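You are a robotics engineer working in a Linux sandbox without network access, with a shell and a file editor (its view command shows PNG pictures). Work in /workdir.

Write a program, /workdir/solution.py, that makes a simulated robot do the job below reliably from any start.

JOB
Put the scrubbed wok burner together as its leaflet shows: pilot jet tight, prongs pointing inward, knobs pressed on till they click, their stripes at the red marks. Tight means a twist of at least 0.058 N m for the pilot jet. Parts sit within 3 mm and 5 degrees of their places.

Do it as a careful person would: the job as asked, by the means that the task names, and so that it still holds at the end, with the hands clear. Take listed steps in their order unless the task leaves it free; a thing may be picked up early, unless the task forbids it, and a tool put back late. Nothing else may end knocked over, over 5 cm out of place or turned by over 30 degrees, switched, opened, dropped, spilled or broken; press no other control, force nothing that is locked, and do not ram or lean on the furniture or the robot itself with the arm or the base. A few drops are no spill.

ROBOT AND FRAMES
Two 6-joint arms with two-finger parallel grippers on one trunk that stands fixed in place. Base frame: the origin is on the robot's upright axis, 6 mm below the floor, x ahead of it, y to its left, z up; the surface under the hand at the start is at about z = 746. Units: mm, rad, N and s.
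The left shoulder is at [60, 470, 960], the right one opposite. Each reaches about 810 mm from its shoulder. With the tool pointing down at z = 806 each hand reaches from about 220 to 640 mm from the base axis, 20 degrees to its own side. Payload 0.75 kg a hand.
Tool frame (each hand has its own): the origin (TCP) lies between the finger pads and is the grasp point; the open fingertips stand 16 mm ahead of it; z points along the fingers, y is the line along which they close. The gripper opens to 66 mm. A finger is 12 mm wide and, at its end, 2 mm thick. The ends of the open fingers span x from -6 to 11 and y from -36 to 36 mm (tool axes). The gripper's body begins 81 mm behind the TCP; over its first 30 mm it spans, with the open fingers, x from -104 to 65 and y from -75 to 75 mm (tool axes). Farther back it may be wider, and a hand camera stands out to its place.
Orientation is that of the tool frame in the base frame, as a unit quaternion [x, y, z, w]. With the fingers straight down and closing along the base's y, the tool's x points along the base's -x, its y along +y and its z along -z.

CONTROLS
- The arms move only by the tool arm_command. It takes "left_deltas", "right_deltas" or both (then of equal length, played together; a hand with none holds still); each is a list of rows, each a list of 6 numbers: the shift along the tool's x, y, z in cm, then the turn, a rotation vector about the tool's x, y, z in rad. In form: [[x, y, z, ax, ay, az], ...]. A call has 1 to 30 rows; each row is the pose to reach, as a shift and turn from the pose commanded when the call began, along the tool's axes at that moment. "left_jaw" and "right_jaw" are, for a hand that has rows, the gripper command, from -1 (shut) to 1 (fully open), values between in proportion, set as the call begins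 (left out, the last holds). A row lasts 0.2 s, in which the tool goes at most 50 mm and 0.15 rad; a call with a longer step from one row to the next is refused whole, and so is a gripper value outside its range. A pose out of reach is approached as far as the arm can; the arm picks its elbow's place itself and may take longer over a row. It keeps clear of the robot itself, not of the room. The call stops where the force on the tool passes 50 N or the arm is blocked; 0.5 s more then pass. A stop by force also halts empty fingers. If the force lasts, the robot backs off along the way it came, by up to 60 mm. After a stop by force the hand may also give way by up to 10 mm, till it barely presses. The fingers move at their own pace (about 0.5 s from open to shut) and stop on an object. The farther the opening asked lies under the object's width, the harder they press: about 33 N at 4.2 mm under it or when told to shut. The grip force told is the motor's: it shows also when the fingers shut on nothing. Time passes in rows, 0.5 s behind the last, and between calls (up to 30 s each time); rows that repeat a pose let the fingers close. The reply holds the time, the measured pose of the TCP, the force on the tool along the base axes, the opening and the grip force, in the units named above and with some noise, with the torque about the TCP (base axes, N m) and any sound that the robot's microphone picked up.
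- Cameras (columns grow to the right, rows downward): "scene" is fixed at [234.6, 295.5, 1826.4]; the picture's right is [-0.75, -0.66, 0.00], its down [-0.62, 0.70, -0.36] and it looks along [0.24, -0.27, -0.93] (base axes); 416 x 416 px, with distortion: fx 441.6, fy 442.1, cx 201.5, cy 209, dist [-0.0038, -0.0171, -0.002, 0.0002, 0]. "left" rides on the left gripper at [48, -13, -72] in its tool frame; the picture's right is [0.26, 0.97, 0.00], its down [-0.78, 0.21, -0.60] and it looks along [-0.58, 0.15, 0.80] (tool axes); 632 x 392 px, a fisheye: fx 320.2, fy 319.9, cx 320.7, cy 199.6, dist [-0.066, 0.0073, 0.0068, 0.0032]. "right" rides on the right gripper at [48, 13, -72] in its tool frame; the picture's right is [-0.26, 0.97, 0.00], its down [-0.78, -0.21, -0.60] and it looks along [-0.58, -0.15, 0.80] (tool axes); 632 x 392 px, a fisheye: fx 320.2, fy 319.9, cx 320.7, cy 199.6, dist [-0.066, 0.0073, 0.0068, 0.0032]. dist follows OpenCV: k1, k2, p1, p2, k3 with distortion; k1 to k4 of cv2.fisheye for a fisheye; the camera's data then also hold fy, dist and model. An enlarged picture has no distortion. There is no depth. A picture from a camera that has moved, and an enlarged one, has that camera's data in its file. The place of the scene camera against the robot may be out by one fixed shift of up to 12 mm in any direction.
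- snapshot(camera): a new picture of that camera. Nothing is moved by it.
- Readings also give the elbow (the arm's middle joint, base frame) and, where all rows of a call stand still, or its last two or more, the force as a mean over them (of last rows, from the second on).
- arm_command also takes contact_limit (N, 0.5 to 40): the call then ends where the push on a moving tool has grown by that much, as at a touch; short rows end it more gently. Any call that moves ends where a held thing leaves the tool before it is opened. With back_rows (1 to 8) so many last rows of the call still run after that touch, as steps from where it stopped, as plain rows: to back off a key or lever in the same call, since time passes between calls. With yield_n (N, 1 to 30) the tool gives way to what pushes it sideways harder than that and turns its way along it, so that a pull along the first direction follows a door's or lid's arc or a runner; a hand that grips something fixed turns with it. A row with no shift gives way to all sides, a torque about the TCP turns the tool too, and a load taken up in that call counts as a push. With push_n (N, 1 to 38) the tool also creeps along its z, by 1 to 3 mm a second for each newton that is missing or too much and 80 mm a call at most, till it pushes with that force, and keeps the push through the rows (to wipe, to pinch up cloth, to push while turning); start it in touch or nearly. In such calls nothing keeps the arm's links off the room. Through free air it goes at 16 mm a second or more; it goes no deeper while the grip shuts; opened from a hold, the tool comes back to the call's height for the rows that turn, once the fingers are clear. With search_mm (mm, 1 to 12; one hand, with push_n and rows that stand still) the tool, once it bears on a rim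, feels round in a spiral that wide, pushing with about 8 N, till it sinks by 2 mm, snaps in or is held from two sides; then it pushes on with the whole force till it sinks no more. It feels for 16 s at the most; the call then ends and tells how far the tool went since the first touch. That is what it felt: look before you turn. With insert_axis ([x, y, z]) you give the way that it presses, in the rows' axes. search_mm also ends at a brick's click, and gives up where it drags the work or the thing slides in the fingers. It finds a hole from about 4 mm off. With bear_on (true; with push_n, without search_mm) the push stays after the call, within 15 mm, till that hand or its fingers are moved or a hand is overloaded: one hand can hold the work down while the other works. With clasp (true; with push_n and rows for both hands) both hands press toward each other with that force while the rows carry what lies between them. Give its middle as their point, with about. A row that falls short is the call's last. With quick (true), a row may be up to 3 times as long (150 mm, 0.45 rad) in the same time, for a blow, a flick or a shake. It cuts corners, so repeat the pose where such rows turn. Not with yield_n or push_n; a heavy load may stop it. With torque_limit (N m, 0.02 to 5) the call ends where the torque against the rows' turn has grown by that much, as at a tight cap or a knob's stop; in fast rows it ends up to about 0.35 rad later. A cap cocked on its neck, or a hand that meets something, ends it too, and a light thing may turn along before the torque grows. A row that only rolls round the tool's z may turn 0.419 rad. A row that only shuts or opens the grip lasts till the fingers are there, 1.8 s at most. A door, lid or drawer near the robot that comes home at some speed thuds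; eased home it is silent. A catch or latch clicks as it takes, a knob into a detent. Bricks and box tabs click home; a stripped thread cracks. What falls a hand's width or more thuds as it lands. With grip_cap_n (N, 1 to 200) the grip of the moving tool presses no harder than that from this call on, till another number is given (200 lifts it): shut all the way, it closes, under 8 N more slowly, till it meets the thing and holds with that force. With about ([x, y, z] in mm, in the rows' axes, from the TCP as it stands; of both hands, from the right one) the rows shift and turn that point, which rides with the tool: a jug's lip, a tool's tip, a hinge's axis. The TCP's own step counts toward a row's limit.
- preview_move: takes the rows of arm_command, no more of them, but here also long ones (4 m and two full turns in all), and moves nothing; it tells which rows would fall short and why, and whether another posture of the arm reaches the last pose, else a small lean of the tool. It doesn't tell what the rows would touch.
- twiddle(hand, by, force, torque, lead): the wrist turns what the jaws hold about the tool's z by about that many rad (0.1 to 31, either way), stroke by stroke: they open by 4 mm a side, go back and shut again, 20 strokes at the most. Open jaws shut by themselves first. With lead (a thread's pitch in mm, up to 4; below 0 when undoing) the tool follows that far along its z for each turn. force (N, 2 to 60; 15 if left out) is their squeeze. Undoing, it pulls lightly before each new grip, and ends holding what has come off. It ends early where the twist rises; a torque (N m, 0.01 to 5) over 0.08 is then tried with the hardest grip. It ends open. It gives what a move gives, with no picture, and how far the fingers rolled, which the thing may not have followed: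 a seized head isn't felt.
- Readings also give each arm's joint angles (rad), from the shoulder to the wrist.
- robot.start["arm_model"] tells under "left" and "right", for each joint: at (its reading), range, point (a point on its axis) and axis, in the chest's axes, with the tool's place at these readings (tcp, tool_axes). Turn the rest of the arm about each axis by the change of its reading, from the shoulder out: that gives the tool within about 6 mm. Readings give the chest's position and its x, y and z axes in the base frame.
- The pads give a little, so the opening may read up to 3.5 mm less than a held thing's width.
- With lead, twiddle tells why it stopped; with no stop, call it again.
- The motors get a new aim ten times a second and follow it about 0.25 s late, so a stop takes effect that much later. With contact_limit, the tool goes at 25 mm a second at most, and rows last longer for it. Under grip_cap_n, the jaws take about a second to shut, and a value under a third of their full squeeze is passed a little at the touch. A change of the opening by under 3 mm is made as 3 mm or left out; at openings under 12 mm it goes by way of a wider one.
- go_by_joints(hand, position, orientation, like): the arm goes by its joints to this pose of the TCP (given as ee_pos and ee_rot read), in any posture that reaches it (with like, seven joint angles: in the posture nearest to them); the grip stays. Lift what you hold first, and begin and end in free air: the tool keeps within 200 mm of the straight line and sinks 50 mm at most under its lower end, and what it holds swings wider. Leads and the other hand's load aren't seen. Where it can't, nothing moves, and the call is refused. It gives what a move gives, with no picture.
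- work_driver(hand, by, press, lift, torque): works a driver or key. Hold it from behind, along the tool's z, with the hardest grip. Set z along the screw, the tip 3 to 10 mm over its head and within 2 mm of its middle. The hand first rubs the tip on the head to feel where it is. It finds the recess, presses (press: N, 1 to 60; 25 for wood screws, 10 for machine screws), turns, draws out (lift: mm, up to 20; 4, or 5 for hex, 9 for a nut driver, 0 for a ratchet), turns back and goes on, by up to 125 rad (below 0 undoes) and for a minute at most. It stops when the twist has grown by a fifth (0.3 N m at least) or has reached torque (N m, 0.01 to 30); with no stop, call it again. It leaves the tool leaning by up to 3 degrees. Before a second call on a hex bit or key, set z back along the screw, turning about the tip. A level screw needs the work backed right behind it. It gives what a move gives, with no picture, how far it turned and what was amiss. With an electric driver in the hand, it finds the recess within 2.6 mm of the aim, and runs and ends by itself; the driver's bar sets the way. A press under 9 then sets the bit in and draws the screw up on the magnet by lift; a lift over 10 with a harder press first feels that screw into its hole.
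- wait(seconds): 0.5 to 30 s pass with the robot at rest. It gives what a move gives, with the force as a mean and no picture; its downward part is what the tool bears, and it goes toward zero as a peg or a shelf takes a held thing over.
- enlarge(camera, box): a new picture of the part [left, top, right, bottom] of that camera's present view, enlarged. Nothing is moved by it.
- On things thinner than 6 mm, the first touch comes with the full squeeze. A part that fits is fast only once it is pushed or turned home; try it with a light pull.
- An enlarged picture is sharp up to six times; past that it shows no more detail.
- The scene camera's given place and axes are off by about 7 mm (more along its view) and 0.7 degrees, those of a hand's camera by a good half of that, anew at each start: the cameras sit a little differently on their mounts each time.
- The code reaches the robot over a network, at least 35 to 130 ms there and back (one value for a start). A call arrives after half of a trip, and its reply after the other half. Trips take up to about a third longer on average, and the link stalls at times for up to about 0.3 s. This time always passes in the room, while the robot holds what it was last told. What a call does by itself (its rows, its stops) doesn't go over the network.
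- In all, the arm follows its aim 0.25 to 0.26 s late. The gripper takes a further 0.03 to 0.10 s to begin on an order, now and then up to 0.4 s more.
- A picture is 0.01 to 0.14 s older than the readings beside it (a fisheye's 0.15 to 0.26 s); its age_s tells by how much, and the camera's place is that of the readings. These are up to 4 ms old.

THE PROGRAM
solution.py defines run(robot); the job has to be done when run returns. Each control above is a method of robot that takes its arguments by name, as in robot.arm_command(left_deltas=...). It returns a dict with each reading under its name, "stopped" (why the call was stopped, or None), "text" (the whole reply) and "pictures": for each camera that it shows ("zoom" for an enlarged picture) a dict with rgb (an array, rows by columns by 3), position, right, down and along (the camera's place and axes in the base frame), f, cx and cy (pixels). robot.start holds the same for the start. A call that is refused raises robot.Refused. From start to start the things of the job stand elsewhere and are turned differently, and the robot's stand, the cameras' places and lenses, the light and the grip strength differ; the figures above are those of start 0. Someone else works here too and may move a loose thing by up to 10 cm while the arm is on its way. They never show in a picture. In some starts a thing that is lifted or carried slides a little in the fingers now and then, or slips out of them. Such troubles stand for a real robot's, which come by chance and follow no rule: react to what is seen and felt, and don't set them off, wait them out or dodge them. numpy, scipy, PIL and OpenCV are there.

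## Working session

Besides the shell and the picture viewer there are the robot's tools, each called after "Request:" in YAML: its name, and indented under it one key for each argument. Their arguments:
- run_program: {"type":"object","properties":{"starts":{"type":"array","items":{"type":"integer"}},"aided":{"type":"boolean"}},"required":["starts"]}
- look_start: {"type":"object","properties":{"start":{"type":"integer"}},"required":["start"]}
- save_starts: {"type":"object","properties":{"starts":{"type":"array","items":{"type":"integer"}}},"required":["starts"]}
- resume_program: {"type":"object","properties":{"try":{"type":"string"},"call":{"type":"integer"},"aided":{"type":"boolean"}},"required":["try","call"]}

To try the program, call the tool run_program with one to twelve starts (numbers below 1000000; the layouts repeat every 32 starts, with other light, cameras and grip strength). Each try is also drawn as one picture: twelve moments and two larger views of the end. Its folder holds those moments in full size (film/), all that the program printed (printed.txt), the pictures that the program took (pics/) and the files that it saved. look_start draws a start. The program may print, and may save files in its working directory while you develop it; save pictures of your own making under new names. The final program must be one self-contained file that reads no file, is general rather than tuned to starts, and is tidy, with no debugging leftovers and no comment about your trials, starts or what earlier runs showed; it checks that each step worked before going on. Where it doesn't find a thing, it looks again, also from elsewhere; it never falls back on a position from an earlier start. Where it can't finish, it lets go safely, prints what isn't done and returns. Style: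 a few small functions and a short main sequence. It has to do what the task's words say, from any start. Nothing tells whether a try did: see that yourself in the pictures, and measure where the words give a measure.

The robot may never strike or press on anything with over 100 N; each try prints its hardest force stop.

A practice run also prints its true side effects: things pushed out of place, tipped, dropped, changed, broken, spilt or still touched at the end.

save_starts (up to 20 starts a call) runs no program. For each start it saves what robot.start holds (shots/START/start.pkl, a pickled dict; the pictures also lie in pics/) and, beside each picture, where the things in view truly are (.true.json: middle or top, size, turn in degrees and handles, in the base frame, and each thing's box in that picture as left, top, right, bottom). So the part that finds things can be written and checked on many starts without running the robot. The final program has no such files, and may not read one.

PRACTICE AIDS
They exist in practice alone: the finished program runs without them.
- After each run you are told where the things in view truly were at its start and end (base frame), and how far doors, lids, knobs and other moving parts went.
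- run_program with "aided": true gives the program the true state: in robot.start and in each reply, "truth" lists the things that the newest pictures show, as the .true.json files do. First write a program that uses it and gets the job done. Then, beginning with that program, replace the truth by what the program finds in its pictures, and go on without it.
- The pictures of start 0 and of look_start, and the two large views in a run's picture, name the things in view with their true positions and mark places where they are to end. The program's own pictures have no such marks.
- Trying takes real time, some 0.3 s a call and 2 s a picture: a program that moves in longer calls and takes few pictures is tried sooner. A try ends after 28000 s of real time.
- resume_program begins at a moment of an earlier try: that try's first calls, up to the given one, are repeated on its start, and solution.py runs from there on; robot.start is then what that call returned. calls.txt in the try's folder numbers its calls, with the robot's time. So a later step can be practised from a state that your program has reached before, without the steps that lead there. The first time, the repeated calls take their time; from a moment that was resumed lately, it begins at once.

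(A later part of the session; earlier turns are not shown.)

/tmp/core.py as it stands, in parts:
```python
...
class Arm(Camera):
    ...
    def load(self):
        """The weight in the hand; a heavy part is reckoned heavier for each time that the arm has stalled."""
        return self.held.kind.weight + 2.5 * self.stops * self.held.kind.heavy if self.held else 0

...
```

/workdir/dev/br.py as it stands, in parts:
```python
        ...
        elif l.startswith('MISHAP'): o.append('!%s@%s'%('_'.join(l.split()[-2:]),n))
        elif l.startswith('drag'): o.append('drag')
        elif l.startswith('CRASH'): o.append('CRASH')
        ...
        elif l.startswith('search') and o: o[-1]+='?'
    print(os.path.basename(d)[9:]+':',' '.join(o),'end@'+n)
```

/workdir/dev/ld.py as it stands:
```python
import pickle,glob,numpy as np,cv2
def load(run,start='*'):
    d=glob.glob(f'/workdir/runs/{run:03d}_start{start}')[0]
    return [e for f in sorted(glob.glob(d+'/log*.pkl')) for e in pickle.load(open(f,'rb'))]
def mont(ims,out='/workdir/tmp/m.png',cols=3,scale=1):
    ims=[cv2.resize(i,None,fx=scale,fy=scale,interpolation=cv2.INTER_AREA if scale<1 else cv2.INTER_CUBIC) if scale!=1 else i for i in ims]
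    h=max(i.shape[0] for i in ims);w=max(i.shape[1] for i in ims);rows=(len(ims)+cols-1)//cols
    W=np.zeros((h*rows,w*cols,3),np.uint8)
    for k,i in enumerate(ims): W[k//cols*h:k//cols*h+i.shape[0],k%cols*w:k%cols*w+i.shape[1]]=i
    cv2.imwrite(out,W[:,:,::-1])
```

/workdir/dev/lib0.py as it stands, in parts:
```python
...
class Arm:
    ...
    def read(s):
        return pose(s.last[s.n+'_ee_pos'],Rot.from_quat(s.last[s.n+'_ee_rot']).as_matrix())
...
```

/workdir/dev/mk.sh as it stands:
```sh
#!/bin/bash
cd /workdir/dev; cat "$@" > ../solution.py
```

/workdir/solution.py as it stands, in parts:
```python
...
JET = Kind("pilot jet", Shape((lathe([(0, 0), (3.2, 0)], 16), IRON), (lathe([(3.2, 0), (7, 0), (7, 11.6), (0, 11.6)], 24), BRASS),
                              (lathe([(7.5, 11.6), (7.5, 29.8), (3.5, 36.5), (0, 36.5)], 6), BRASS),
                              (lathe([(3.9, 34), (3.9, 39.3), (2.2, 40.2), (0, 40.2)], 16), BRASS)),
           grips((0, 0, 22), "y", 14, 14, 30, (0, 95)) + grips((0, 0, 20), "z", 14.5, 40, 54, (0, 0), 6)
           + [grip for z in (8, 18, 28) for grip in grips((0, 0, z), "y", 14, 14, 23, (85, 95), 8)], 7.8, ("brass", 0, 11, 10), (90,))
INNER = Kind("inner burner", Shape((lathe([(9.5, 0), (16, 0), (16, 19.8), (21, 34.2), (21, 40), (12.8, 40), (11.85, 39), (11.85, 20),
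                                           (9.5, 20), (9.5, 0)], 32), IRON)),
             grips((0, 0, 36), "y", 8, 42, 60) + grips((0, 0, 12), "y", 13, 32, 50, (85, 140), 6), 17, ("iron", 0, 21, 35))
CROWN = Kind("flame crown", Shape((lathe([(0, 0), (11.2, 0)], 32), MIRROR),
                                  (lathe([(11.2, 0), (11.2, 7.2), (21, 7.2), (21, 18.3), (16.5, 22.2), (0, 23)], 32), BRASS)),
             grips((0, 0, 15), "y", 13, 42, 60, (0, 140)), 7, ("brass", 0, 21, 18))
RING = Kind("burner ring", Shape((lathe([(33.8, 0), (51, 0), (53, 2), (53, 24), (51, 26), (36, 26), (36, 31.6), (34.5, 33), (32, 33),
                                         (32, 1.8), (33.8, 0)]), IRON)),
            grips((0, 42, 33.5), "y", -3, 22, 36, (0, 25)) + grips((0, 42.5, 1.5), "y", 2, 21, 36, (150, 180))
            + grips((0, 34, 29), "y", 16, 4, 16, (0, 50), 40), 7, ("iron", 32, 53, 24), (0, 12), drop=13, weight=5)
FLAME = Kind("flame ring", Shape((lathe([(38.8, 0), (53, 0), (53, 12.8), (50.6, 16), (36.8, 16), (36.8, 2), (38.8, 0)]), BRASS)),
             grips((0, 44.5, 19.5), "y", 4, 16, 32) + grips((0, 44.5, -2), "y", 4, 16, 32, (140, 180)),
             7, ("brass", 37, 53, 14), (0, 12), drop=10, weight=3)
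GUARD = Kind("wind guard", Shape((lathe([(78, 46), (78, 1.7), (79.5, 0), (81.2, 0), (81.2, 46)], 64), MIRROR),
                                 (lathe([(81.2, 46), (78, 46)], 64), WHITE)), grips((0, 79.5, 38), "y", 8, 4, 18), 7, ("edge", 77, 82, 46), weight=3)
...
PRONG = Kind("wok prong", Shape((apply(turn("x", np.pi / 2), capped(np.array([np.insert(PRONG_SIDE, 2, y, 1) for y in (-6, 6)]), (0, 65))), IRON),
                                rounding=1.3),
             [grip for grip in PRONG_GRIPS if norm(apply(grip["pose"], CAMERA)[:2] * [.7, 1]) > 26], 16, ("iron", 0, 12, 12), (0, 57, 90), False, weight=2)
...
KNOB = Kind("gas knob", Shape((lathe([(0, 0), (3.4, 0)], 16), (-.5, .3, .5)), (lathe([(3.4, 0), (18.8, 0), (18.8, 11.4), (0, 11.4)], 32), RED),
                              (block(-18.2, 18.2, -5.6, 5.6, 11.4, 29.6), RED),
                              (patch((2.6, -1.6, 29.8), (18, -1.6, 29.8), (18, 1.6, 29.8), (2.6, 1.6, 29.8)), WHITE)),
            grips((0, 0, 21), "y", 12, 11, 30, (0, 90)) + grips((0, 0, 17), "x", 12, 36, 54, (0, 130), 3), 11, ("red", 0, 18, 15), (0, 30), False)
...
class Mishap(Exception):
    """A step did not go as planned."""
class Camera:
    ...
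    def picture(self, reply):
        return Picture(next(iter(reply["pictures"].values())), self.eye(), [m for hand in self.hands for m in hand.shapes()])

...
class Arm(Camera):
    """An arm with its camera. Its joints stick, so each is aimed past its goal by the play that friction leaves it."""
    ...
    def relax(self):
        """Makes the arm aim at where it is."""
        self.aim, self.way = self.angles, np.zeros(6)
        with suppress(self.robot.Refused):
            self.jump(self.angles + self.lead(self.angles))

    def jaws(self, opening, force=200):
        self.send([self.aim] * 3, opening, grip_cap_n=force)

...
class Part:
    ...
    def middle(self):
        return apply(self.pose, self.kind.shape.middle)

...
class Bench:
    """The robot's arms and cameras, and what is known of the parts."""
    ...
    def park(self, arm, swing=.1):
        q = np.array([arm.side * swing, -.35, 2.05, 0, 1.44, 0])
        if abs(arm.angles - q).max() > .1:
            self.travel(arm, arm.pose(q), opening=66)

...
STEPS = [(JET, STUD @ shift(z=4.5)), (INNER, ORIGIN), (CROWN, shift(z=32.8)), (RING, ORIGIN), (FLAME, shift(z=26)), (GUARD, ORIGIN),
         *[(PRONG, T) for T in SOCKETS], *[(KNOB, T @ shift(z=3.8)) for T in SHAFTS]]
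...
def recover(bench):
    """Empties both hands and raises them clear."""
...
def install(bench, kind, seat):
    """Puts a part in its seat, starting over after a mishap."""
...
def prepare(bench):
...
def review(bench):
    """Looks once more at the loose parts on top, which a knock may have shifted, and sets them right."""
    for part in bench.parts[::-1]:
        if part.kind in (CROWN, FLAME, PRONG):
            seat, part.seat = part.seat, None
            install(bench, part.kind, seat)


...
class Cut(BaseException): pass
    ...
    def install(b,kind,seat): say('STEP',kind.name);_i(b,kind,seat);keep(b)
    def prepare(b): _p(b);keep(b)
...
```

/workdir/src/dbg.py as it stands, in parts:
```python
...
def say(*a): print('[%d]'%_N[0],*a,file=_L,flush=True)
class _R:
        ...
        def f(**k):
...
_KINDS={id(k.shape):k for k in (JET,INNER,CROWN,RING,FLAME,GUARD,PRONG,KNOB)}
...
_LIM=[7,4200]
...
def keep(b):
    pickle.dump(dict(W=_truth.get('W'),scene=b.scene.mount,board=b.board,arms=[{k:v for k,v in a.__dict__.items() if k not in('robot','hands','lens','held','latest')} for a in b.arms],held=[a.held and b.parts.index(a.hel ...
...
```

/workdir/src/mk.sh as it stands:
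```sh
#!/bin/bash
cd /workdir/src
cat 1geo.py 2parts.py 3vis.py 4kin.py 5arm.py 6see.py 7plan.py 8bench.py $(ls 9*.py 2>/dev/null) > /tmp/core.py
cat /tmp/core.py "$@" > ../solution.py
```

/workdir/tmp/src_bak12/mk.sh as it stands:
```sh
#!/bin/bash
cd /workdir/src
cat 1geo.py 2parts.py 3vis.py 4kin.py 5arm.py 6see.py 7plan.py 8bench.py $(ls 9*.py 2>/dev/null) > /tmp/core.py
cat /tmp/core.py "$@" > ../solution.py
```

View /workdir/tmp/m.png

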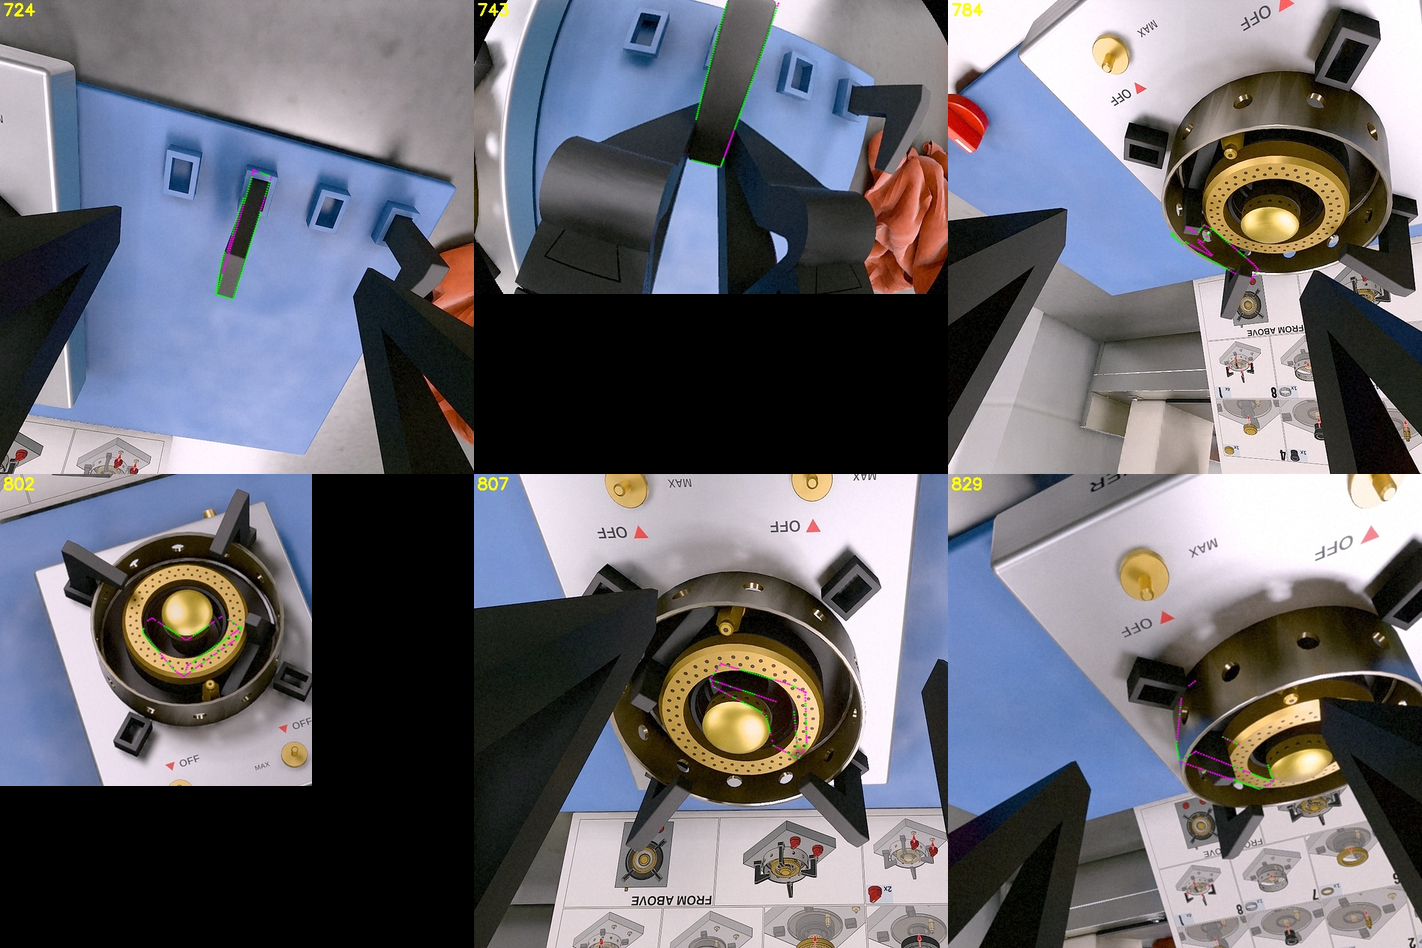

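```bash
cd /workdir/dev; cat > s4.py <<'E'
from util import *
import glob,os
for d in sorted(glob.glob('/workdir/runs/0[345]*')):
    if not os.path.exists(d+'/log.txt') or d.split('/')[-1]<'036': continue
    try: S=pickle.load(open(d+'/sends.pkl','rb'))
    except Exception: continue
    ev=[(int(m[1]),m[2]) for l in open(d+'/log.txt') if (m:=re.match(r'\[(\d+)\] +(.*)',l))]
    for i,(n,l) in enumerate(ev):
        if 'left the tool' in l:
            kind=' '.join([x for _,x in ev[:i] if x.startswith('pick')][-1].split()[1:3])
            s=[s for s in S if s['n']>=n][0]
            nx=[x for _,x in ev[i:] if 'truth' in x and kind in x]
            j=next((k for k in range(i,len(ev)) if ev[k][1].startswith('STEP')),None)
            pk=[x for _,x in ev[i:j] if x.startswith('pick')]
            print(d.split('/')[-1],n,kind,[b for b in s['by'] if b not in('g','follow')][-2:],np.round(s['pose'][:3,3]),nx[0].split()[-1] if nx else '','picks',len(pk),'OK %d'%(ev[j][0]-n) if j else 'FAIL')
E
python s4.py
```

```text
036_start9 826 flame ring ['lift', 'heave'] [-304.   -7.  -14.]  picks 0 FAIL
037_start9 971 gas knob ['carry', 'reach'] [-255. -236.  -13.] t0 picks 12 FAIL
038_start10 639 wok prong ['lift', 'reach'] [-113.  278.   52.] t8 picks 2 OK 73
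038_start7 241 inner burner ['carry', 'travel'] [-105. -156.   67.] t0 picks 2 OK 90
039_start9 130 pilot jet ['install', 'tighten'] [-65.  12.  28.] t19 picks 2 FAIL
039_start9 180 pilot jet ['install', 'tighten'] [-65.  17.  24.] t0 picks 1 FAIL
039_start9 204 pilot jet ['install', 'tighten'] [-62.  17.  27.] t0 picks 1 FAIL
041_start23 277 flame crown ['carry', 'travel'] [  89. -155.   51.] t0 picks 1 OK 63
041_start30 320 inner burner ['carry', 'travel'] [-236.  -78.   70.] t82 picks 0 FAIL
043_start39 547 burner ring ['lift', 'heave'] [-243.  -46.   14.] t0 picks 1 OK 60
043_start61 808 wok prong ['lift', 'reach'] [-135.  335.   57.] t11 picks 4 OK 151
045_start43 214 pilot jet ['install', 'tighten'] [-50.  -7.  38.] t0 picks 0 OK 41
045_start45 461 burner ring ['carry', 'travel'] [-149.   -5.  106.] t180 picks 1 FAIL
045_start48 268 flame crown ['carry', 'travel'] [  16. -112.   69.] t0 picks 1 OK 50
045_start48 874 wok prong ['carry', 'travel'] [-69.  62. 128.] t16 picks 1 OK 109
051_start10 533 flame ring ['lift', 'heave'] [-208. -167.   -6.] t0 picks 1 OK 58
051_start10 657 wok prong ['lift', 'reach'] [-139.  168.   55.] t8 picks 1 OK 60
051_start10 790 wok prong ['lift', 'reach'] [-130.  230.   56.] t8 picks 1 OK 59
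051_start23 376 flame ring ['lift', 'heave'] [ -48. -403.   -9.] t0 picks 1 OK 44
051_start30 73 pilot jet ['lift', 'reach'] [-198.  -96.  -12.] t93 picks 2 OK 220
051_start30 356 inner burner ['carry', 'travel'] [-186.  -69.  102.] t82 picks 1 OK 75
051_start30 601 burner ring ['carry', 'travel'] [-316.   27.   35.] t0 picks 2 OK 78
051_start30 629 burner ring ['carry', 'travel'] [-240.  -10.  126.] t0 picks 1 OK 50
051_start45 448 flame ring ['carry', 'travel'] [ -37. -307.   38.] t0 picks 1 OK 62
051_start48 377 flame ring ['carry', 'travel'] [ -53. -328.   36.] t0 picks 1 OK 47
051_start66 471 wok prong ['lift', 'reach'] [-130.  218.   50.] t8 picks 6 OK 335
051_start66 1336 gas knob ['carry', 'travel'] [-251.    1.    8.] t0 picks 1 OK 54
051_start9 831 wok prong ['lift', 'reach'] [-96. 340.  52.] t0 picks 1 OK 70
052_start108 438 burner ring ['lift', 'heave'] [-293.  -99.    0.] t0 picks 1 OK 52
052_start110 224 inner burner ['carry', 'travel'] [-111. -157.   71.] t0 picks 2 OK 104
052_start111 441 burner ring ['carry', 'reach'] [-217.   -6.   -4.] t0 picks 1 OK 48
052_start111 714 wok prong ['lift', 'reach'] [-93. 228.  58.] t16 picks 2 FAIL
052_start111 774 wok prong ['carry', 'travel'] [-59. -17. 157.] t90 picks 0 FAIL
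052_start61 76 pilot jet ['carry', 'travel'] [-219.  -87.   63.] t90 picks 2 OK 198
```

```bash
cd /workdir/src; cat > chaos.py <<'E'
class Skip(BaseException): pass
def main(robot):
    rng=np.random.default_rng(int(abs(robot.start['left_ee_pos'][0]*1e3+robot.start['right_ee_pos'][2]*10)))
    P={JET:.4,INNER:.4,CROWN:.4,RING:.3,FLAME:.3,GUARD:.6,PRONG:.75,KNOB:.6};todo=[0];_LIM[:]=[999,9000];lim=[0,0]
    s0=Arm.send
    def snd(s,aims,*a,**k):
        if _N[0]>lim[0]>0 and not any(x.held for x in s.hands) and 'locate' in [f.name for f in traceback.extract_stack()]: raise Skip
        st=[f.name for f in traceback.extract_stack()]
        if todo[0] and s.held and 'travel' in st and 'carry' in st and 'watch' not in st and len(aims)>7:
            todo[0]-=1
            if not todo[0] or lim[1]:
                todo[0]=0;n=int(rng.integers(2,len(aims)-1));s0(s,aims[:n]);say('DROP',s.held.kind.name,s.held.middle())
                s0(s,aims[n:n+2],s.opening+14);s.jaws(0);s.relax();raise Mishap('dropped it')
        s0(s,aims,*a,**k)
    Arm.send=snd
    global carry,search,locate
    c0,se0,l0=carry,search,locate
    def carry(b,m): lim[1]=m.last;c0(b,m)
    def search(picture,kind,ray,terrain,others,*a):
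        r=se0(picture,kind,ray,terrain,others,*a)
        if lim[0]: pickle.dump(dict(png=cv2.imencode('.png',picture.rgb)[1],pose=picture.pose,focus=picture.focus,centre=picture.centre,fisheye=picture.fisheye,masks=[P for _,P in picture.masks],op=[x.opening for x in _B[0].arms],kind=kind.name,ray=ray,others=[(_KINDS[id(s)].name,P) for s,P in others if id(s) in _KINDS],result=r,truth=dict(_truth)),open('s%04d.pkl'%_N[0],'wb'))
        return r
    def locate(*a):
        try: l0(*a)
        except Mishap as e:
            if 'found' in str(e): raise Skip
            raise
    b=Bench(robot);prepare(b);keep(b);failed=[]
    for kind,seat in STEPS:
        if {CROWN:INNER,FLAME:RING}.get(kind) in failed: continue
        say('STEP',kind.name);todo[0]=(rng.random()<P[kind])*int(rng.integers(1,3));lim[0]=_N[0]+480+150*(kind is JET);before=[p.fallen for p in b.parts]
        try: install(b,kind,seat)
        except (Skip,Mishap):
            lim[0]=9999;say('MISHAP SKIPPED IT');failed.append(kind);recover(b)
            for a in b.arms: a.stops=0
            c=[p for p in b.parts if p.kind is kind and p.seat is None];([p for p in c if p.pose is None or p.fallen]+c)[0].seat=seat
            b.parts=[p for p in b.parts if p.pose is not None or p.seat is None]
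        keep(b)
    print('failed',[k.name for k in failed])
    if not failed: lim[0]=9999;review(b)
    for a in b.arms: b.park(a,.6)
E
./mk.sh dbg.py chaos.py; cd ..; python -c "import ast;ast.parse(open('solution.py').read())"; python - <<'E'
import json
print([t for t in json.load(open('/workdir/shots/3/pics/000_scene.true.json'))['things'] if 'knob' in t['name']][0])
E
```

```text
{'name': 'gas knob', 'centre': [312.0, -195.0, 756.0], 'size': [36.0, 38.0, 30.0], 'yaw': -95.0, 'tilt': 0, 'foot_top_z': [741.0, 771.0], 'box': [281, 252, 298, 271]}
```

Request:
run_program:
  starts: [128,129,130,132,133,135,138,140,147,148]
  aided: true

```text
start 128: the program ran to its end; ended at 2630 s after 1605 calls; force stops 0; side effects: none; picture: runs/053_start128/film.png
truly, at the start (base frame, mm): inner burner middle [555.0, -95.0, 778.0], turned -130.0 degrees; flame crown middle [686.0, -102.0, 769.0], turned 67.0 degrees; burner ring middle [756.0, -280.0, 774.0], turned 89.0 degrees; flame ring middle [587.0, -191.0, 766.0], turned -84.0 degrees; wind guard middle [638.0, 335.0, 781.0], turned -84.0 degrees; wok prong middle [440.0, 399.0, 799.0], turned -84.0 degrees; wok prong middle [446.0, 348.0, 799.0], turned -84.0 degrees; wok prong middle [451.0, 296.0, 799.0], turned -84.0 degrees; wok prong middle [457.0, 244.0, 799.0], turned -84.0 degrees; pilot jet middle [398.0, -81.0, 753.0], turned -167.0 degrees; gas knob middle [414.0, -138.0, 761.0], turned -106.0 degrees; gas knob middle [469.0, -302.0, 773.0], turned 139.0 degrees; wok burner body middle [586.0, 78.0, 789.0], turned -84.0 degrees; burner board middle [593.0, 79.0, 759.0], turned -84.0 degrees
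truly, at the end (base frame, mm): inner burner middle [578.0, 97.0, 823.0], turned 7.0 degrees; flame crown middle [577.0, 97.0, 846.0], turned -99.0 degrees; burner ring middle [579.0, 98.0, 819.0], turned -16.0 degrees; flame ring middle [578.0, 99.0, 837.0], turned -122.0 degrees; wind guard middle [579.0, 98.0, 826.0], turned 172.0 degrees; wok prong middle [526.0, 32.0, 844.0], turned -37.0 degrees; wok prong middle [490.0, 381.0, 764.0], turned 173.0 degrees; wok prong middle [512.0, 149.0, 844.0], turned -127.0 degrees; wok prong middle [721.0, 220.0, 764.0], turned 127.0 degrees; pilot jet middle [515.0, 90.0, 826.0], turned 178.0 degrees; gas knob middle [442.0, 131.0, 822.0], turned -83.0 degrees; gas knob middle [454.0, 32.0, 822.0], turned -83.0 degrees; staff t-shirt middle [485.0, 603.0, 789.0], its own corners (two of the hem, then the upper outer ends) [[392.0, 584.0, 750.0], [493.0, 623.0, 747.0], [419.0, 465.0, 757.0], [409.0, 655.0, 747.0]], the middle of its top edge [598.0, 582.0, 750.0], 12% lying open
failed ['wok prong', 'wok prong']
real 4754 s

start 129: the program ran to its end; ended at 1563 s after 1065 calls; force stops 0; side effects: none; picture: runs/053_start129/film.png
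truly, at the start (base frame, mm): inner burner middle [506.0, -155.0, 777.0], turned -92.0 degrees; flame crown middle [651.0, -164.0, 769.0], turned 26.0 degrees; burner ring middle [656.0, -299.0, 774.0], turned 84.0 degrees; flame ring middle [512.0, -280.0, 765.0], turned -92.0 degrees; wind guard middle [586.0, 264.0, 780.0], turned 170.0 degrees; wok prong middle [448.0, 347.0, 798.0], turned -92.0 degrees; wok prong middle [446.0, 295.0, 798.0], turned -92.0 degrees; wok prong middle [445.0, 243.0, 798.0], turned -92.0 degrees; wok prong middle [443.0, 191.0, 798.0], turned -92.0 degrees; pilot jet middle [396.0, -173.0, 765.0], turned 48.0 degrees; gas knob middle [405.0, -238.0, 772.0], turned -106.0 degrees; gas knob middle [342.0, -279.0, 760.0], turned 120.0 degrees; wok burner body middle [548.0, 9.0, 789.0], turned -92.0 degrees; burner board middle [555.0, 9.0, 758.0], turned -92.0 degrees
truly, at the end (base frame, mm): inner burner middle [559.0, 15.0, 822.0], turned -152.0 degrees; flame crown middle [559.0, 16.0, 846.0], turned 27.0 degrees; burner ring middle [559.0, 14.0, 819.0], turned 163.0 degrees; flame ring middle [560.0, 14.0, 836.0], turned 171.0 degrees; wind guard middle [560.0, 14.0, 825.0], turned 126.0 degrees; wok prong middle [504.0, 78.0, 843.0], turned -139.0 degrees; wok prong middle [614.0, -48.0, 843.0], turned 41.0 degrees; wok prong middle [497.0, -41.0, 843.0], turned -51.0 degrees; wok prong middle [517.0, 197.0, 763.0], turned -28.0 degrees; pilot jet middle [495.0, 19.0, 825.0], turned 163.0 degrees; gas knob middle [425.0, -27.0, 821.0], turned -94.0 degrees; gas knob middle [431.0, 73.0, 821.0], turned -94.0 degrees; folded staff t-shirt middle [360.0, 805.0, 775.0], turned -90.0 degrees; folded staff t-shirt middle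 [355.0, 800.0, 755.0], turned -93.0 degrees; staff t-shirt middle [520.0, 543.0, 789.0], its own corners (two of the hem, then the upper outer ends) [[425.0, 536.0, 750.0], [531.0, 561.0, 747.0], [436.0, 416.0, 757.0], [452.0, 604.0, 746.0]], the middle of its top edge [630.0, 507.0, 750.0], 12% lying open
failed ['wok prong']
real 2459 s

start 130: the program ran to its end; ended at 1980 s after 1367 calls; force stops 0; side effects: none; picture: runs/053_start130/film.png
truly, at the start (base frame, mm): inner burner middle [483.0, -188.0, 778.0], turned 49.0 degrees; flame crown middle [682.0, -189.0, 769.0], turned 8.0 degrees; burner ring middle [657.0, -375.0, 774.0], turned 164.0 degrees; flame ring middle [514.0, -317.0, 766.0], turned 84.0 degrees; wind guard middle [648.0, 225.0, 781.0], turned -94.0 degrees; wok prong middle [464.0, 322.0, 799.0], turned -94.0 degrees; wok prong middle [461.0, 270.0, 799.0], turned -94.0 degrees; wok prong middle [458.0, 218.0, 799.0], turned -94.0 degrees; wok prong middle [455.0, 166.0, 799.0], turned -94.0 degrees; pilot jet middle [419.0, -140.0, 765.0], turned 95.0 degrees; gas knob middle [321.0, -194.0, 761.0], turned 111.0 degrees; gas knob middle [361.0, -384.0, 768.0], turned -35.0 degrees; wok burner body middle [553.0, -19.0, 789.0], turned -94.0 degrees; burner board middle [560.0, -20.0, 759.0], turned -94.0 degrees
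truly, at the end (base frame, mm): inner burner middle [539.0, -21.0, 823.0], turned -35.0 degrees; flame crown middle [591.0, 155.0, 769.0], turned 63.0 degrees; burner ring middle [539.0, -21.0, 819.0], turned -95.0 degrees; flame ring middle [539.0, -22.0, 837.0], turned -67.0 degrees; wind guard middle [540.0, -22.0, 826.0], turned 176.0 degrees; wok prong middle [472.0, -68.0, 844.0], turned -55.0 degrees; wok prong middle [608.0, 27.0, 844.0], turned 126.0 degrees; wok prong middle [544.0, 112.0, 774.0], turned -110.0 degrees; wok prong middle [588.0, -89.0, 844.0], turned 35.0 degrees; pilot jet middle [476.0, -10.0, 826.0], turned -109.0 degrees; gas knob middle [419.0, 51.0, 822.0], turned -100.0 degrees; gas knob middle [402.0, -48.0, 822.0], turned -100.0 degrees; folded staff t-shirt middle [393.0, 783.0, 775.0], turned -92.0 degrees; folded staff t-shirt middle [387.0, 777.0, 756.0], turned -95.0 degrees; staff t-shirt middle [543.0, 515.0, 789.0], its own corners (two of the hem, then the upper outer ends) [[449.0, 512.0, 750.0], [555.0, 533.0, 747.0], [455.0, 391.0, 758.0], [478.0, 579.0, 747.0]], the middle of its top edge [652.0, 475.0, 751.0], 12% lying open
failed ['flame crown', 'wok prong']
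real 3826 s

start 132: the program ran to its end; ended at 2595 s after 1521 calls; force stops 0; side effects: none; picture: runs/053_start132/film.png
truly, at the start (base frame, mm): inner burner middle [494.0, -130.0, 765.0], turned -92.0 degrees; flame crown middle [605.0, -128.0, 756.0], turned 160.0 degrees; burner ring middle [714.0, -322.0, 758.0], turned -139.0 degrees; flame ring middle [500.0, -255.0, 753.0], turned -92.0 degrees; wind guard middle [563.0, 264.0, 768.0], turned 92.0 degrees; wok prong middle [438.0, 372.0, 786.0], turned -92.0 degrees; wok prong middle [436.0, 320.0, 786.0], turned -92.0 degrees; wok prong middle [434.0, 268.0, 786.0], turned -92.0 degrees; wok prong middle [433.0, 216.0, 786.0], turned -92.0 degrees; pilot jet middle [349.0, -160.0, 740.0], turned 85.0 degrees; gas knob middle [402.0, -197.0, 760.0], turned -92.0 degrees; gas knob middle [354.0, -261.0, 755.0], turned -102.0 degrees; wok burner body middle [537.0, 34.0, 776.0], turned -92.0 degrees; burner board middle [544.0, 33.0, 746.0], turned -92.0 degrees
truly, at the end (base frame, mm): inner burner middle [554.0, 33.0, 810.0], turned 5.0 degrees; flame crown middle [554.0, 34.0, 833.0], turned -41.0 degrees; burner ring middle [555.0, 33.0, 806.0], turned -23.0 degrees; flame ring middle [554.0, 33.0, 824.0], turned -176.0 degrees; wind guard middle [556.0, 32.0, 813.0], turned 10.0 degrees; wok prong middle [497.0, 93.0, 831.0], turned -137.0 degrees; wok prong middle [611.0, -29.0, 831.0], turned 43.0 degrees; wok prong middle [494.0, -25.0, 831.0], turned -48.0 degrees; wok prong middle [616.0, 90.0, 831.0], turned 133.0 degrees; pilot jet middle [491.0, 35.0, 813.0], turned 31.0 degrees; gas knob middle [425.0, 87.0, 809.0], turned -92.0 degrees; gas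 knob middle [422.0, -13.0, 809.0], turned -92.0 degrees; staff t-shirt middle [510.0, 567.0, 776.0], its own corners (two of the hem, then the upper outer ends) [[416.0, 561.0, 737.0], [522.0, 586.0, 734.0], [426.0, 441.0, 744.0], [443.0, 629.0, 734.0]], the middle of its top edge [620.0, 531.0, 737.0], 12% lying open
failed []
real 4823 s

start 133: the simulator could not run this start; take another

start 135: the program ran to its end; ended at 2143 s after 1380 calls; force stops 0; side effects: none; picture: runs/053_start135/film.png
truly, at the start (base frame, mm): inner burner middle [505.0, -157.0, 772.0], turned -102.0 degrees; flame crown middle [605.0, -143.0, 763.0], turned 130.0 degrees; burner ring middle [742.0, -242.0, 768.0], turned -165.0 degrees; flame ring middle [559.0, -254.0, 760.0], turned -85.0 degrees; wind guard middle [617.0, 294.0, 775.0], turned -85.0 degrees; wok prong middle [420.0, 361.0, 793.0], turned -85.0 degrees; wok prong middle [425.0, 309.0, 793.0], turned -85.0 degrees; wok prong middle [430.0, 258.0, 793.0], turned -85.0 degrees; wok prong middle [435.0, 206.0, 793.0], turned -85.0 degrees; pilot jet middle [390.0, -130.0, 747.0], turned 172.0 degrees; gas knob middle [429.0, -212.0, 767.0], turned -2.0 degrees; gas knob middle [403.0, -293.0, 755.0], turned -38.0 degrees; wok burner body middle [560.0, 38.0, 783.0], turned -85.0 degrees; burner board middle [568.0, 38.0, 753.0], turned -85.0 degrees
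truly, at the end (base frame, mm): inner burner middle [556.0, 56.0, 817.0], turned -22.0 degrees; flame crown middle [555.0, 56.0, 840.0], turned 1.0 degrees; burner ring middle [556.0, 58.0, 813.0], turned 91.0 degrees; flame ring middle [556.0, 58.0, 831.0], turned -160.0 degrees; wind guard middle [556.0, 56.0, 820.0], turned -120.0 degrees; wok prong middle [524.0, 218.0, 758.0], turned 62.0 degrees; wok prong middle [492.0, 110.0, 838.0], turned -129.0 degrees; wok prong middle [621.0, 5.0, 838.0], turned 50.0 degrees; wok prong middle [609.0, 122.0, 838.0], turned 141.0 degrees; pilot jet middle [492.0, 51.0, 820.0], turned 36.0 degrees; gas knob middle [421.0, 94.0, 816.0], turned -85.0 degrees; gas knob middle [431.0, -6.0, 816.0], turned -83.0 degrees; staff t-shirt middle [468.0, 564.0, 783.0], its own corners (two of the hem, then the upper outer ends) [[375.0, 547.0, 744.0], [477.0, 584.0, 741.0], [400.0, 428.0, 751.0], [394.0, 617.0, 741.0]], the middle of its top edge [582.0, 542.0, 745.0], 12% lying open
failed ['wok prong']
real 3842 s

start 138: the simulator could not run this start; take another

start 140: the program ran to its end; ended at 2770 s after 1499 calls; force stops 0; side effects: none; picture: runs/053_start140/film.png
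truly, at the start (base frame, mm): inner burner middle [490.0, -103.0, 774.0], turned -93.0 degrees; flame crown middle [568.0, -124.0, 765.0], turned 97.0 degrees; burner ring middle [646.0, -270.0, 770.0], turned -139.0 degrees; flame ring middle [494.0, -228.0, 762.0], turned -93.0 degrees; wind guard middle [626.0, 306.0, 777.0], turned -93.0 degrees; wok prong middle [440.0, 400.0, 795.0], turned -93.0 degrees; wok prong middle [438.0, 348.0, 795.0], turned -93.0 degrees; wok prong middle [435.0, 296.0, 795.0], turned -93.0 degrees; wok prong middle [433.0, 244.0, 795.0], turned -93.0 degrees; pilot jet middle [344.0, -41.0, 749.0], turned -175.0 degrees; gas knob middle [397.0, -169.0, 769.0], turned -93.0 degrees; gas knob middle [388.0, -290.0, 769.0], turned -132.0 degrees; wok burner body middle [535.0, 60.0, 785.0], turned -93.0 degrees; burner board middle [542.0, 60.0, 755.0], turned -93.0 degrees
truly, at the end (base frame, mm): inner burner middle [553.0, 60.0, 819.0], turned 80.0 degrees; flame crown middle [553.0, 61.0, 842.0], turned -60.0 degrees; burner ring middle [553.0, 58.0, 815.0], turned 87.0 degrees; flame ring middle [554.0, 57.0, 833.0], turned -133.0 degrees; wind guard middle [552.0, 60.0, 822.0], turned -144.0 degrees; wok prong middle [515.0, 392.0, 770.0], turned -94.0 degrees; wok prong middle [496.0, 121.0, 840.0], turned -137.0 degrees; wok prong middle [510.0, 77.0, 835.0], turned -109.0 degrees; wok prong middle [615.0, 115.0, 840.0], turned 133.0 degrees; pilot jet middle [488.0, 62.0, 822.0], turned -18.0 degrees; gas knob middle [419.0, 15.0, 818.0], turned -92.0 degrees; gas knob middle [424.0, 115.0, 818.0], turned -92.0 degrees; staff t-shirt middle [515.0, 594.0, 786.0], its own corners (two of the hem, then the upper outer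 ends) [[421.0, 589.0, 746.0], [527.0, 613.0, 744.0], [429.0, 468.0, 754.0], [449.0, 657.0, 743.0]], the middle of its top edge [625.0, 556.0, 747.0], 12% lying open
failed ['wok prong', 'wok prong']
real 5327 s

start 147: the simulator could not run this start; take another

start 148: the program ran to its end; ended at 2345 s after 1171 calls; force stops 0; side effects: none; picture: runs/053_start148/film.png
truly, at the start (base frame, mm): inner burner middle [504.0, -147.0, 764.0], turned -113.0 degrees; flame crown middle [600.0, -195.0, 756.0], turned -121.0 degrees; burner ring middle [693.0, -311.0, 761.0], turned -157.0 degrees; flame ring middle [527.0, -356.0, 752.0], turned -154.0 degrees; wind guard middle [585.0, 296.0, 767.0], turned 177.0 degrees; wok prong middle [409.0, 339.0, 785.0], turned -87.0 degrees; wok prong middle [411.0, 287.0, 785.0], turned -87.0 degrees; wok prong middle [414.0, 235.0, 785.0], turned -87.0 degrees; wok prong middle [416.0, 183.0, 785.0], turned -87.0 degrees; pilot jet middle [447.0, -129.0, 752.0], turned -63.0 degrees; gas knob middle [342.0, -191.0, 747.0], turned -26.0 degrees; gas knob middle [370.0, -301.0, 754.0], turned 26.0 degrees; wok burner body middle [534.0, 9.0, 776.0], turned -87.0 degrees; burner board middle [541.0, 9.0, 745.0], turned -87.0 degrees
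truly, at the end (base frame, mm): inner burner middle [546.0, 15.0, 809.0], turned -174.0 degrees; flame crown middle [546.0, 16.0, 833.0], turned -151.0 degrees; burner ring middle [546.0, 13.0, 806.0], turned -93.0 degrees; flame ring middle [545.0, 14.0, 823.0], turned 111.0 degrees; wind guard middle [546.0, 13.0, 812.0], turned 148.0 degrees; wok prong middle [488.0, -45.0, 830.0], turned -44.0 degrees; wok prong middle [606.0, -44.0, 830.0], turned 46.0 degrees; wok prong middle [505.0, 147.0, 773.0], turned -99.0 degrees; wok prong middle [542.0, 102.0, 817.0], turned 104.0 degrees; pilot jet middle [482.0, 14.0, 812.0], turned 172.0 degrees; gas knob middle [414.0, 63.0, 808.0], turned -90.0 degrees; gas knob middle [415.0, -37.0, 808.0], turned -88.0 degrees; folded staff t-shirt middle [288.0, 789.0, 761.0], turned -86.0 degrees; staff t-shirt middle [466.0, 539.0, 776.0], its own corners (two of the hem, then the upper outer ends) [[373.0, 526.0, 737.0], [476.0, 559.0, 734.0], [392.0, 406.0, 744.0], [394.0, 596.0, 733.0]], the middle of its top edge [579.0, 511.0, 737.0], 12% lying open; folded staff t-shirt middle [283.0, 783.0, 742.0], turned -89.0 degrees
failed ['wok prong', 'wok prong']
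real 4816 s
```

```bash
cd /workdir/dev; ls -d ../runs/053*; sed -i "s/        elif l.startswith('drag')/        elif l.startswith('DROP'): o.append('DROP')\n&/; s/    print(os.path.basename(d)\[9:\]+':',' '.join(o)/    print(os.path.basename(d)[9:]+':',re.sub(r'\\\\?{4,}',lambda m:'?%d'%len(m[0]),' '.join(o).replace('DROP !dropped_it','DROP'))/" br.py; for d in ../runs/053*; do [ -f $d/log.txt ] && python br.py $(basename $d); done
```

```text
../runs/053_start128
../runs/053_start129
../runs/053_start130
../runs/053_start132
../runs/053_start133
../runs/053_start135
../runs/053_start138
../runs/053_start140
../runs/053_start147
../runs/053_start148
128: |J@61 drag R50u--+ T16 |I@268 R15u> L20u !!stopped_in_row_6_left_hand_the !was_stopped@329?7 L25u+ |C@409 R45d> DROP@444?8 R135u>? L60u+ |R@551 R35u#> drag R20u> L15u+ |F@675 R10u> DROP@703? L20u+ |G@752 L10u DROP@781??? L20u+ |P@833 L25d= DROP@856? !of_reach@865? !of_reach@874? !of_reach@881? !of_reach@888? !of_reach@895? !of_reach@902? !of_reach@909? !of_reach@918? !of_reach@925? !of_reach@934? !of_reach@943? !of_reach@950? !of_reach@959 !put_in@965 !SKIPPED_IT@965 |P@971 L45d DROP@992??? !of_reach@1006? !of_reach@1013? !of_reach@1020? !of_reach@1027? !of_reach@1034? !of_reach@1041? !of_reach@1048? !of_reach@1055? !of_reach@1062? !of_reach@1069? !of_reach@1076? !of_reach@1083? !of_reach@1090 !put_in@1096 !SKIPPED_IT@1096 |P@1102 L25d= DROP !!_heard_thud_ !dropped_it@1124?5 L55d>+? R35d+ |P@1259 L0d DROP@1281? L35d+ |K@1349 R10u> DROP@1372?? R10u> L10u+* |K@1465?? R25u DROP@1499?? R10u> L10u+* end@1601
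129: |J@55 R70u+ T19 |I@228 R40u+ |C@274 R35u+ |R@312 R25u+ |F@357 R35u+ |G@392 L20u DROP !!_heard_thud_ !dropped_it@418??? L20u+ |P@467 L45u= DROP !!_heard_thud_ !dropped_it@489?? L30d=>+ !of_reach@552 !of_reach@559 !of_reach@568 !of_reach@575 !of_reach@582 !of_reach@591 !of_reach@598 !of_reach@607 !of_reach@614 !of_reach@621 !of_reach@628 !of_reach@635 !put_in@641 !SKIPPED_IT@641 |P@647 L5d>+ R45u=+ |P@754 |P@757 L10d DROP !!_heard_thud_ !dropped_it@785?? L100d>+? R45u=+ |K@902 R10u> L10u DROP@967? L10u+* |K@1015 R5u+* end@1061
130: |J@57 R90u#> DROP@79? R90d#>? L60u-+ T15 |I@281 R30u+ |C@332 R30u DROP@357?8 !of_reach@376? !of_reach@383? !of_reach@390? !of_reach@397? !of_reach@404? !of_reach@411? !of_reach@418? !of_reach@425? !of_reach@432? !of_reach@439? !of_reach@446? !of_reach@453? !of_reach@460 !put_in@466 !SKIPPED_IT@466 |R@472 R25u DROP@496?? R25u---+ |F@575 drag R20u+ |G@641 L25u DROP@665?5 L25u+ |P@730 L45u=+ |P@792 L10d>+ R35d=+ |P@906 L35d=+ |P@963 L10d DROP !!_heard_thud_ !dropped_it@985?4 !of_reach@1001 !of_reach@1008 !of_reach@1015 !of_reach@1022 !of_reach@1029 !of_reach@1036 !of_reach@1043 !of_reach@1050 !of_reach@1057 !of_reach@1064 !of_reach@1071 !of_reach@1078 !of_reach@1085 !put_in@1091 !SKIPPED_IT@1091 |K@1097 R10u> DROP@1118??? L85u=>? L10u-+* |K@1221 R40u> R0u DROP@1276??? R80u=> R10d+* end@1363
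132: |J@66 R90u> R55u DROP !!_heard_thud_ !dropped_it@120?8 R95u>? R55u !!stopped_in_row_8_right_hand_th !was_stopped@196?8 L70u+ T15 |I@363 R45u DROP@401?? R45u+ |C@455 R20u> L30u !!stopped_in_row_9_left_hand_the !was_stopped@506??? L30u+ |R@557 R40u# drag R25u !!stopped_in_row_9_right_hand_th !was_stopped@600? R25u !longer_there@614?7 R25u DROP@671??? R25u+ |F@723 R40u+ |G@766 L15u DROP@789?? L20u+ |P@841 L35d= DROP !!_heard_thud_ !dropped_it@864??? L65u=+ |P@935 L50d DROP !!_heard_thud_ !dropped_it@957 !of_reach@959?9 R70u= !longer_there@992?? L30d=>+?10 L5d> !slipped_out@1100 !!stopped_in_row_1_left_hand_the !was_stopped@1102? L70d=> !!_right_hand_out_of_reach_appro !was_stopped@1132? R55d=+ |P@1199 |P@1202? L5d DROP !!_heard_thud_ !dropped_it@1226?? L5d+ |K@1310 R10u> L5u+* |K@1389 R40u> R10u DROP@1444? R15u+* end@1517
133: |J@55 R95u> R55u+ T16 |I@242 R40u !longer_there@253? R40u+ |C@309 R35u DROP@331??? R135u>? R60u+ |R@418 R25u DROP@462?? R25u-+ |F@529 R35u+ |G@560 L15u+ |P@606 L30d=+ |P@657 L50d DROP@679?13 !of_reach@713?29 end@768
135: |J@55 drag R85d> R50u DROP !!_heard_thud_ !dropped_it@133??? R80d>? R50u+ T15 |I@332 R10u> L25u+ |C@416 R20u> L25u DROP@486??? R135u>? L55u+ |R@571 R45u# drag R25u> L20u+ |F@679 R40u+ |G@720 L10u-+ |P@778 L25d= DROP !!_heard_thud_ !dropped_it@800? L70u=+ |P@857 L45d+ R55u= |P@950 L25d= DROP !!_heard_thud_ !dropped_it@975?? !of_reach@989 !of_reach@996 !of_reach@1003 !of_reach@1010 !of_reach@1017 !of_reach@1024 !of_reach@1031 !of_reach@1038 !of_reach@1045 !of_reach@1052 !of_reach@1059 !of_reach@1066 !of_reach@1073 !put_in@1079 !SKIPPED_IT@1079 |P@1085 L0d DROP !!_heard_thud_ !dropped_it@1105? !of_reach@1114? L40d+ |K@1173 R10u> DROP@1196?? R10u> L10u+* |K@1295 R15u DROP@1320?? R15u+* end@1376
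138: |J@57 R55u DROP !!_heard_thud_ !dropped_it@80?? R50u+ T16 |I@238 L40u+ |C@285 R10u> DROP@317?? R10u>? L20u+ |R@404 R45u# drag R15u> L15u+ |F@525 R10u> L15u+ |G@605 L10u+ |P@647 L30d=+ L45u=+ |P@767 L40u DROP@789?8 L40u !met_something@819? !of_reach@829? !of_reach@836? !of_reach@843? !of_reach@850? !of_reach@857? !of_reach@864? !of_reach@871? !of_reach@878? !of_reach@885? !of_reach@892? !of_reach@899? !of_reach@906 !put_in@912 !SKIPPED_IT@912 |P@918 L20d= !!stopped_in_row_4_left_hand_the !was_stopped@934? L20d= DROP !!_heard_thud_ !dropped_it@962?? L50d> !!_right_hand_out_of_reach_appro !was_stopped@1006 end@1017
140: |J@56 R50u+ T15 |I@202 R10u> DROP@231?6 R10u> L20u+ |C@330 R10u> L25u+ |R@419 R10u> L20u+ |F@519 R40u !longer_there@528? R40u DROP@568?? R40u+ |G@622 L10u+ |P@671 L30d= DROP@703?? L85d>-+? L65u=+ |P@856 L45u DROP !!_heard_thud_ !dropped_it@878?? L0d>+ !of_reach@942 !of_reach@951 !of_reach@958 !of_reach@965 !of_reach@972 !of_reach@979 !of_reach@986 !of_reach@993 !of_reach@1000 !of_reach@1007 !of_reach@1014 !of_reach@1021 !put_in@1027 !SKIPPED_IT@1027 |P@1033 L20d= DROP@1057?43 !be_found@1141 !SKIPPED_IT@1141 |P@1147 L5d |K@1184 R10u> L10u DROP@1247? R95d=> !!stopped_in_row_3_right_hand_th !was_stopped@1274? R130d=> R75u=> !of_reach@1320? R75u=> L5u+* |K@1417 R15u DROP@1440?? R15u=+* end@1495
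147: |J@55 R55u+ T15 |I@201 R40u DROP@226?? R140d>? R50u+ |C@312 R40u+ |R@348 R25u+ |F@411 R35u+ |G@452 L25u DROP@476??? L30u+ |P@527 L45u=+ |P@584 L10d>+ R45d= DROP@660?14 !of_reach@694? !of_reach@703? !of_reach@710? !of_reach@719? !of_reach@728?26 end@785
148: |J@55 R70u+ T17 |I@210 R35u+ |C@258 R35u+ |R@307 R25u+ |F@351 R30u+ |G@389 L20u+ |P@431 L30d= DROP@463?28 !of_reach@522? !of_reach@529? !of_reach@536? !of_reach@543? !of_reach@550? !of_reach@557? !of_reach@564? !of_reach@571? !of_reach@578? !of_reach@585? !of_reach@592? !of_reach@599? !of_reach@606 !put_in@612 !SKIPPED_IT@612 |P@618 L50d+ |P@667 L30d= DROP !!_heard_thud_ !dropped_it@691??? L45d>+ R25d+ |P@816 L5d DROP@844?5 L40d !grip_missed@876? L45d=> !longer_there@891? !of_reach@910 !of_reach@917 !of_reach@924 !of_reach@931 !of_reach@938 !of_reach@945 !of_reach@952 !of_reach@959 !of_reach@966 !of_reach@973 !of_reach@980 !put_in@986 !SKIPPED_IT@986 |K@992 R10u> L5u+* |K@1072 R45u DROP@1099?? R50u-+* end@1167
```

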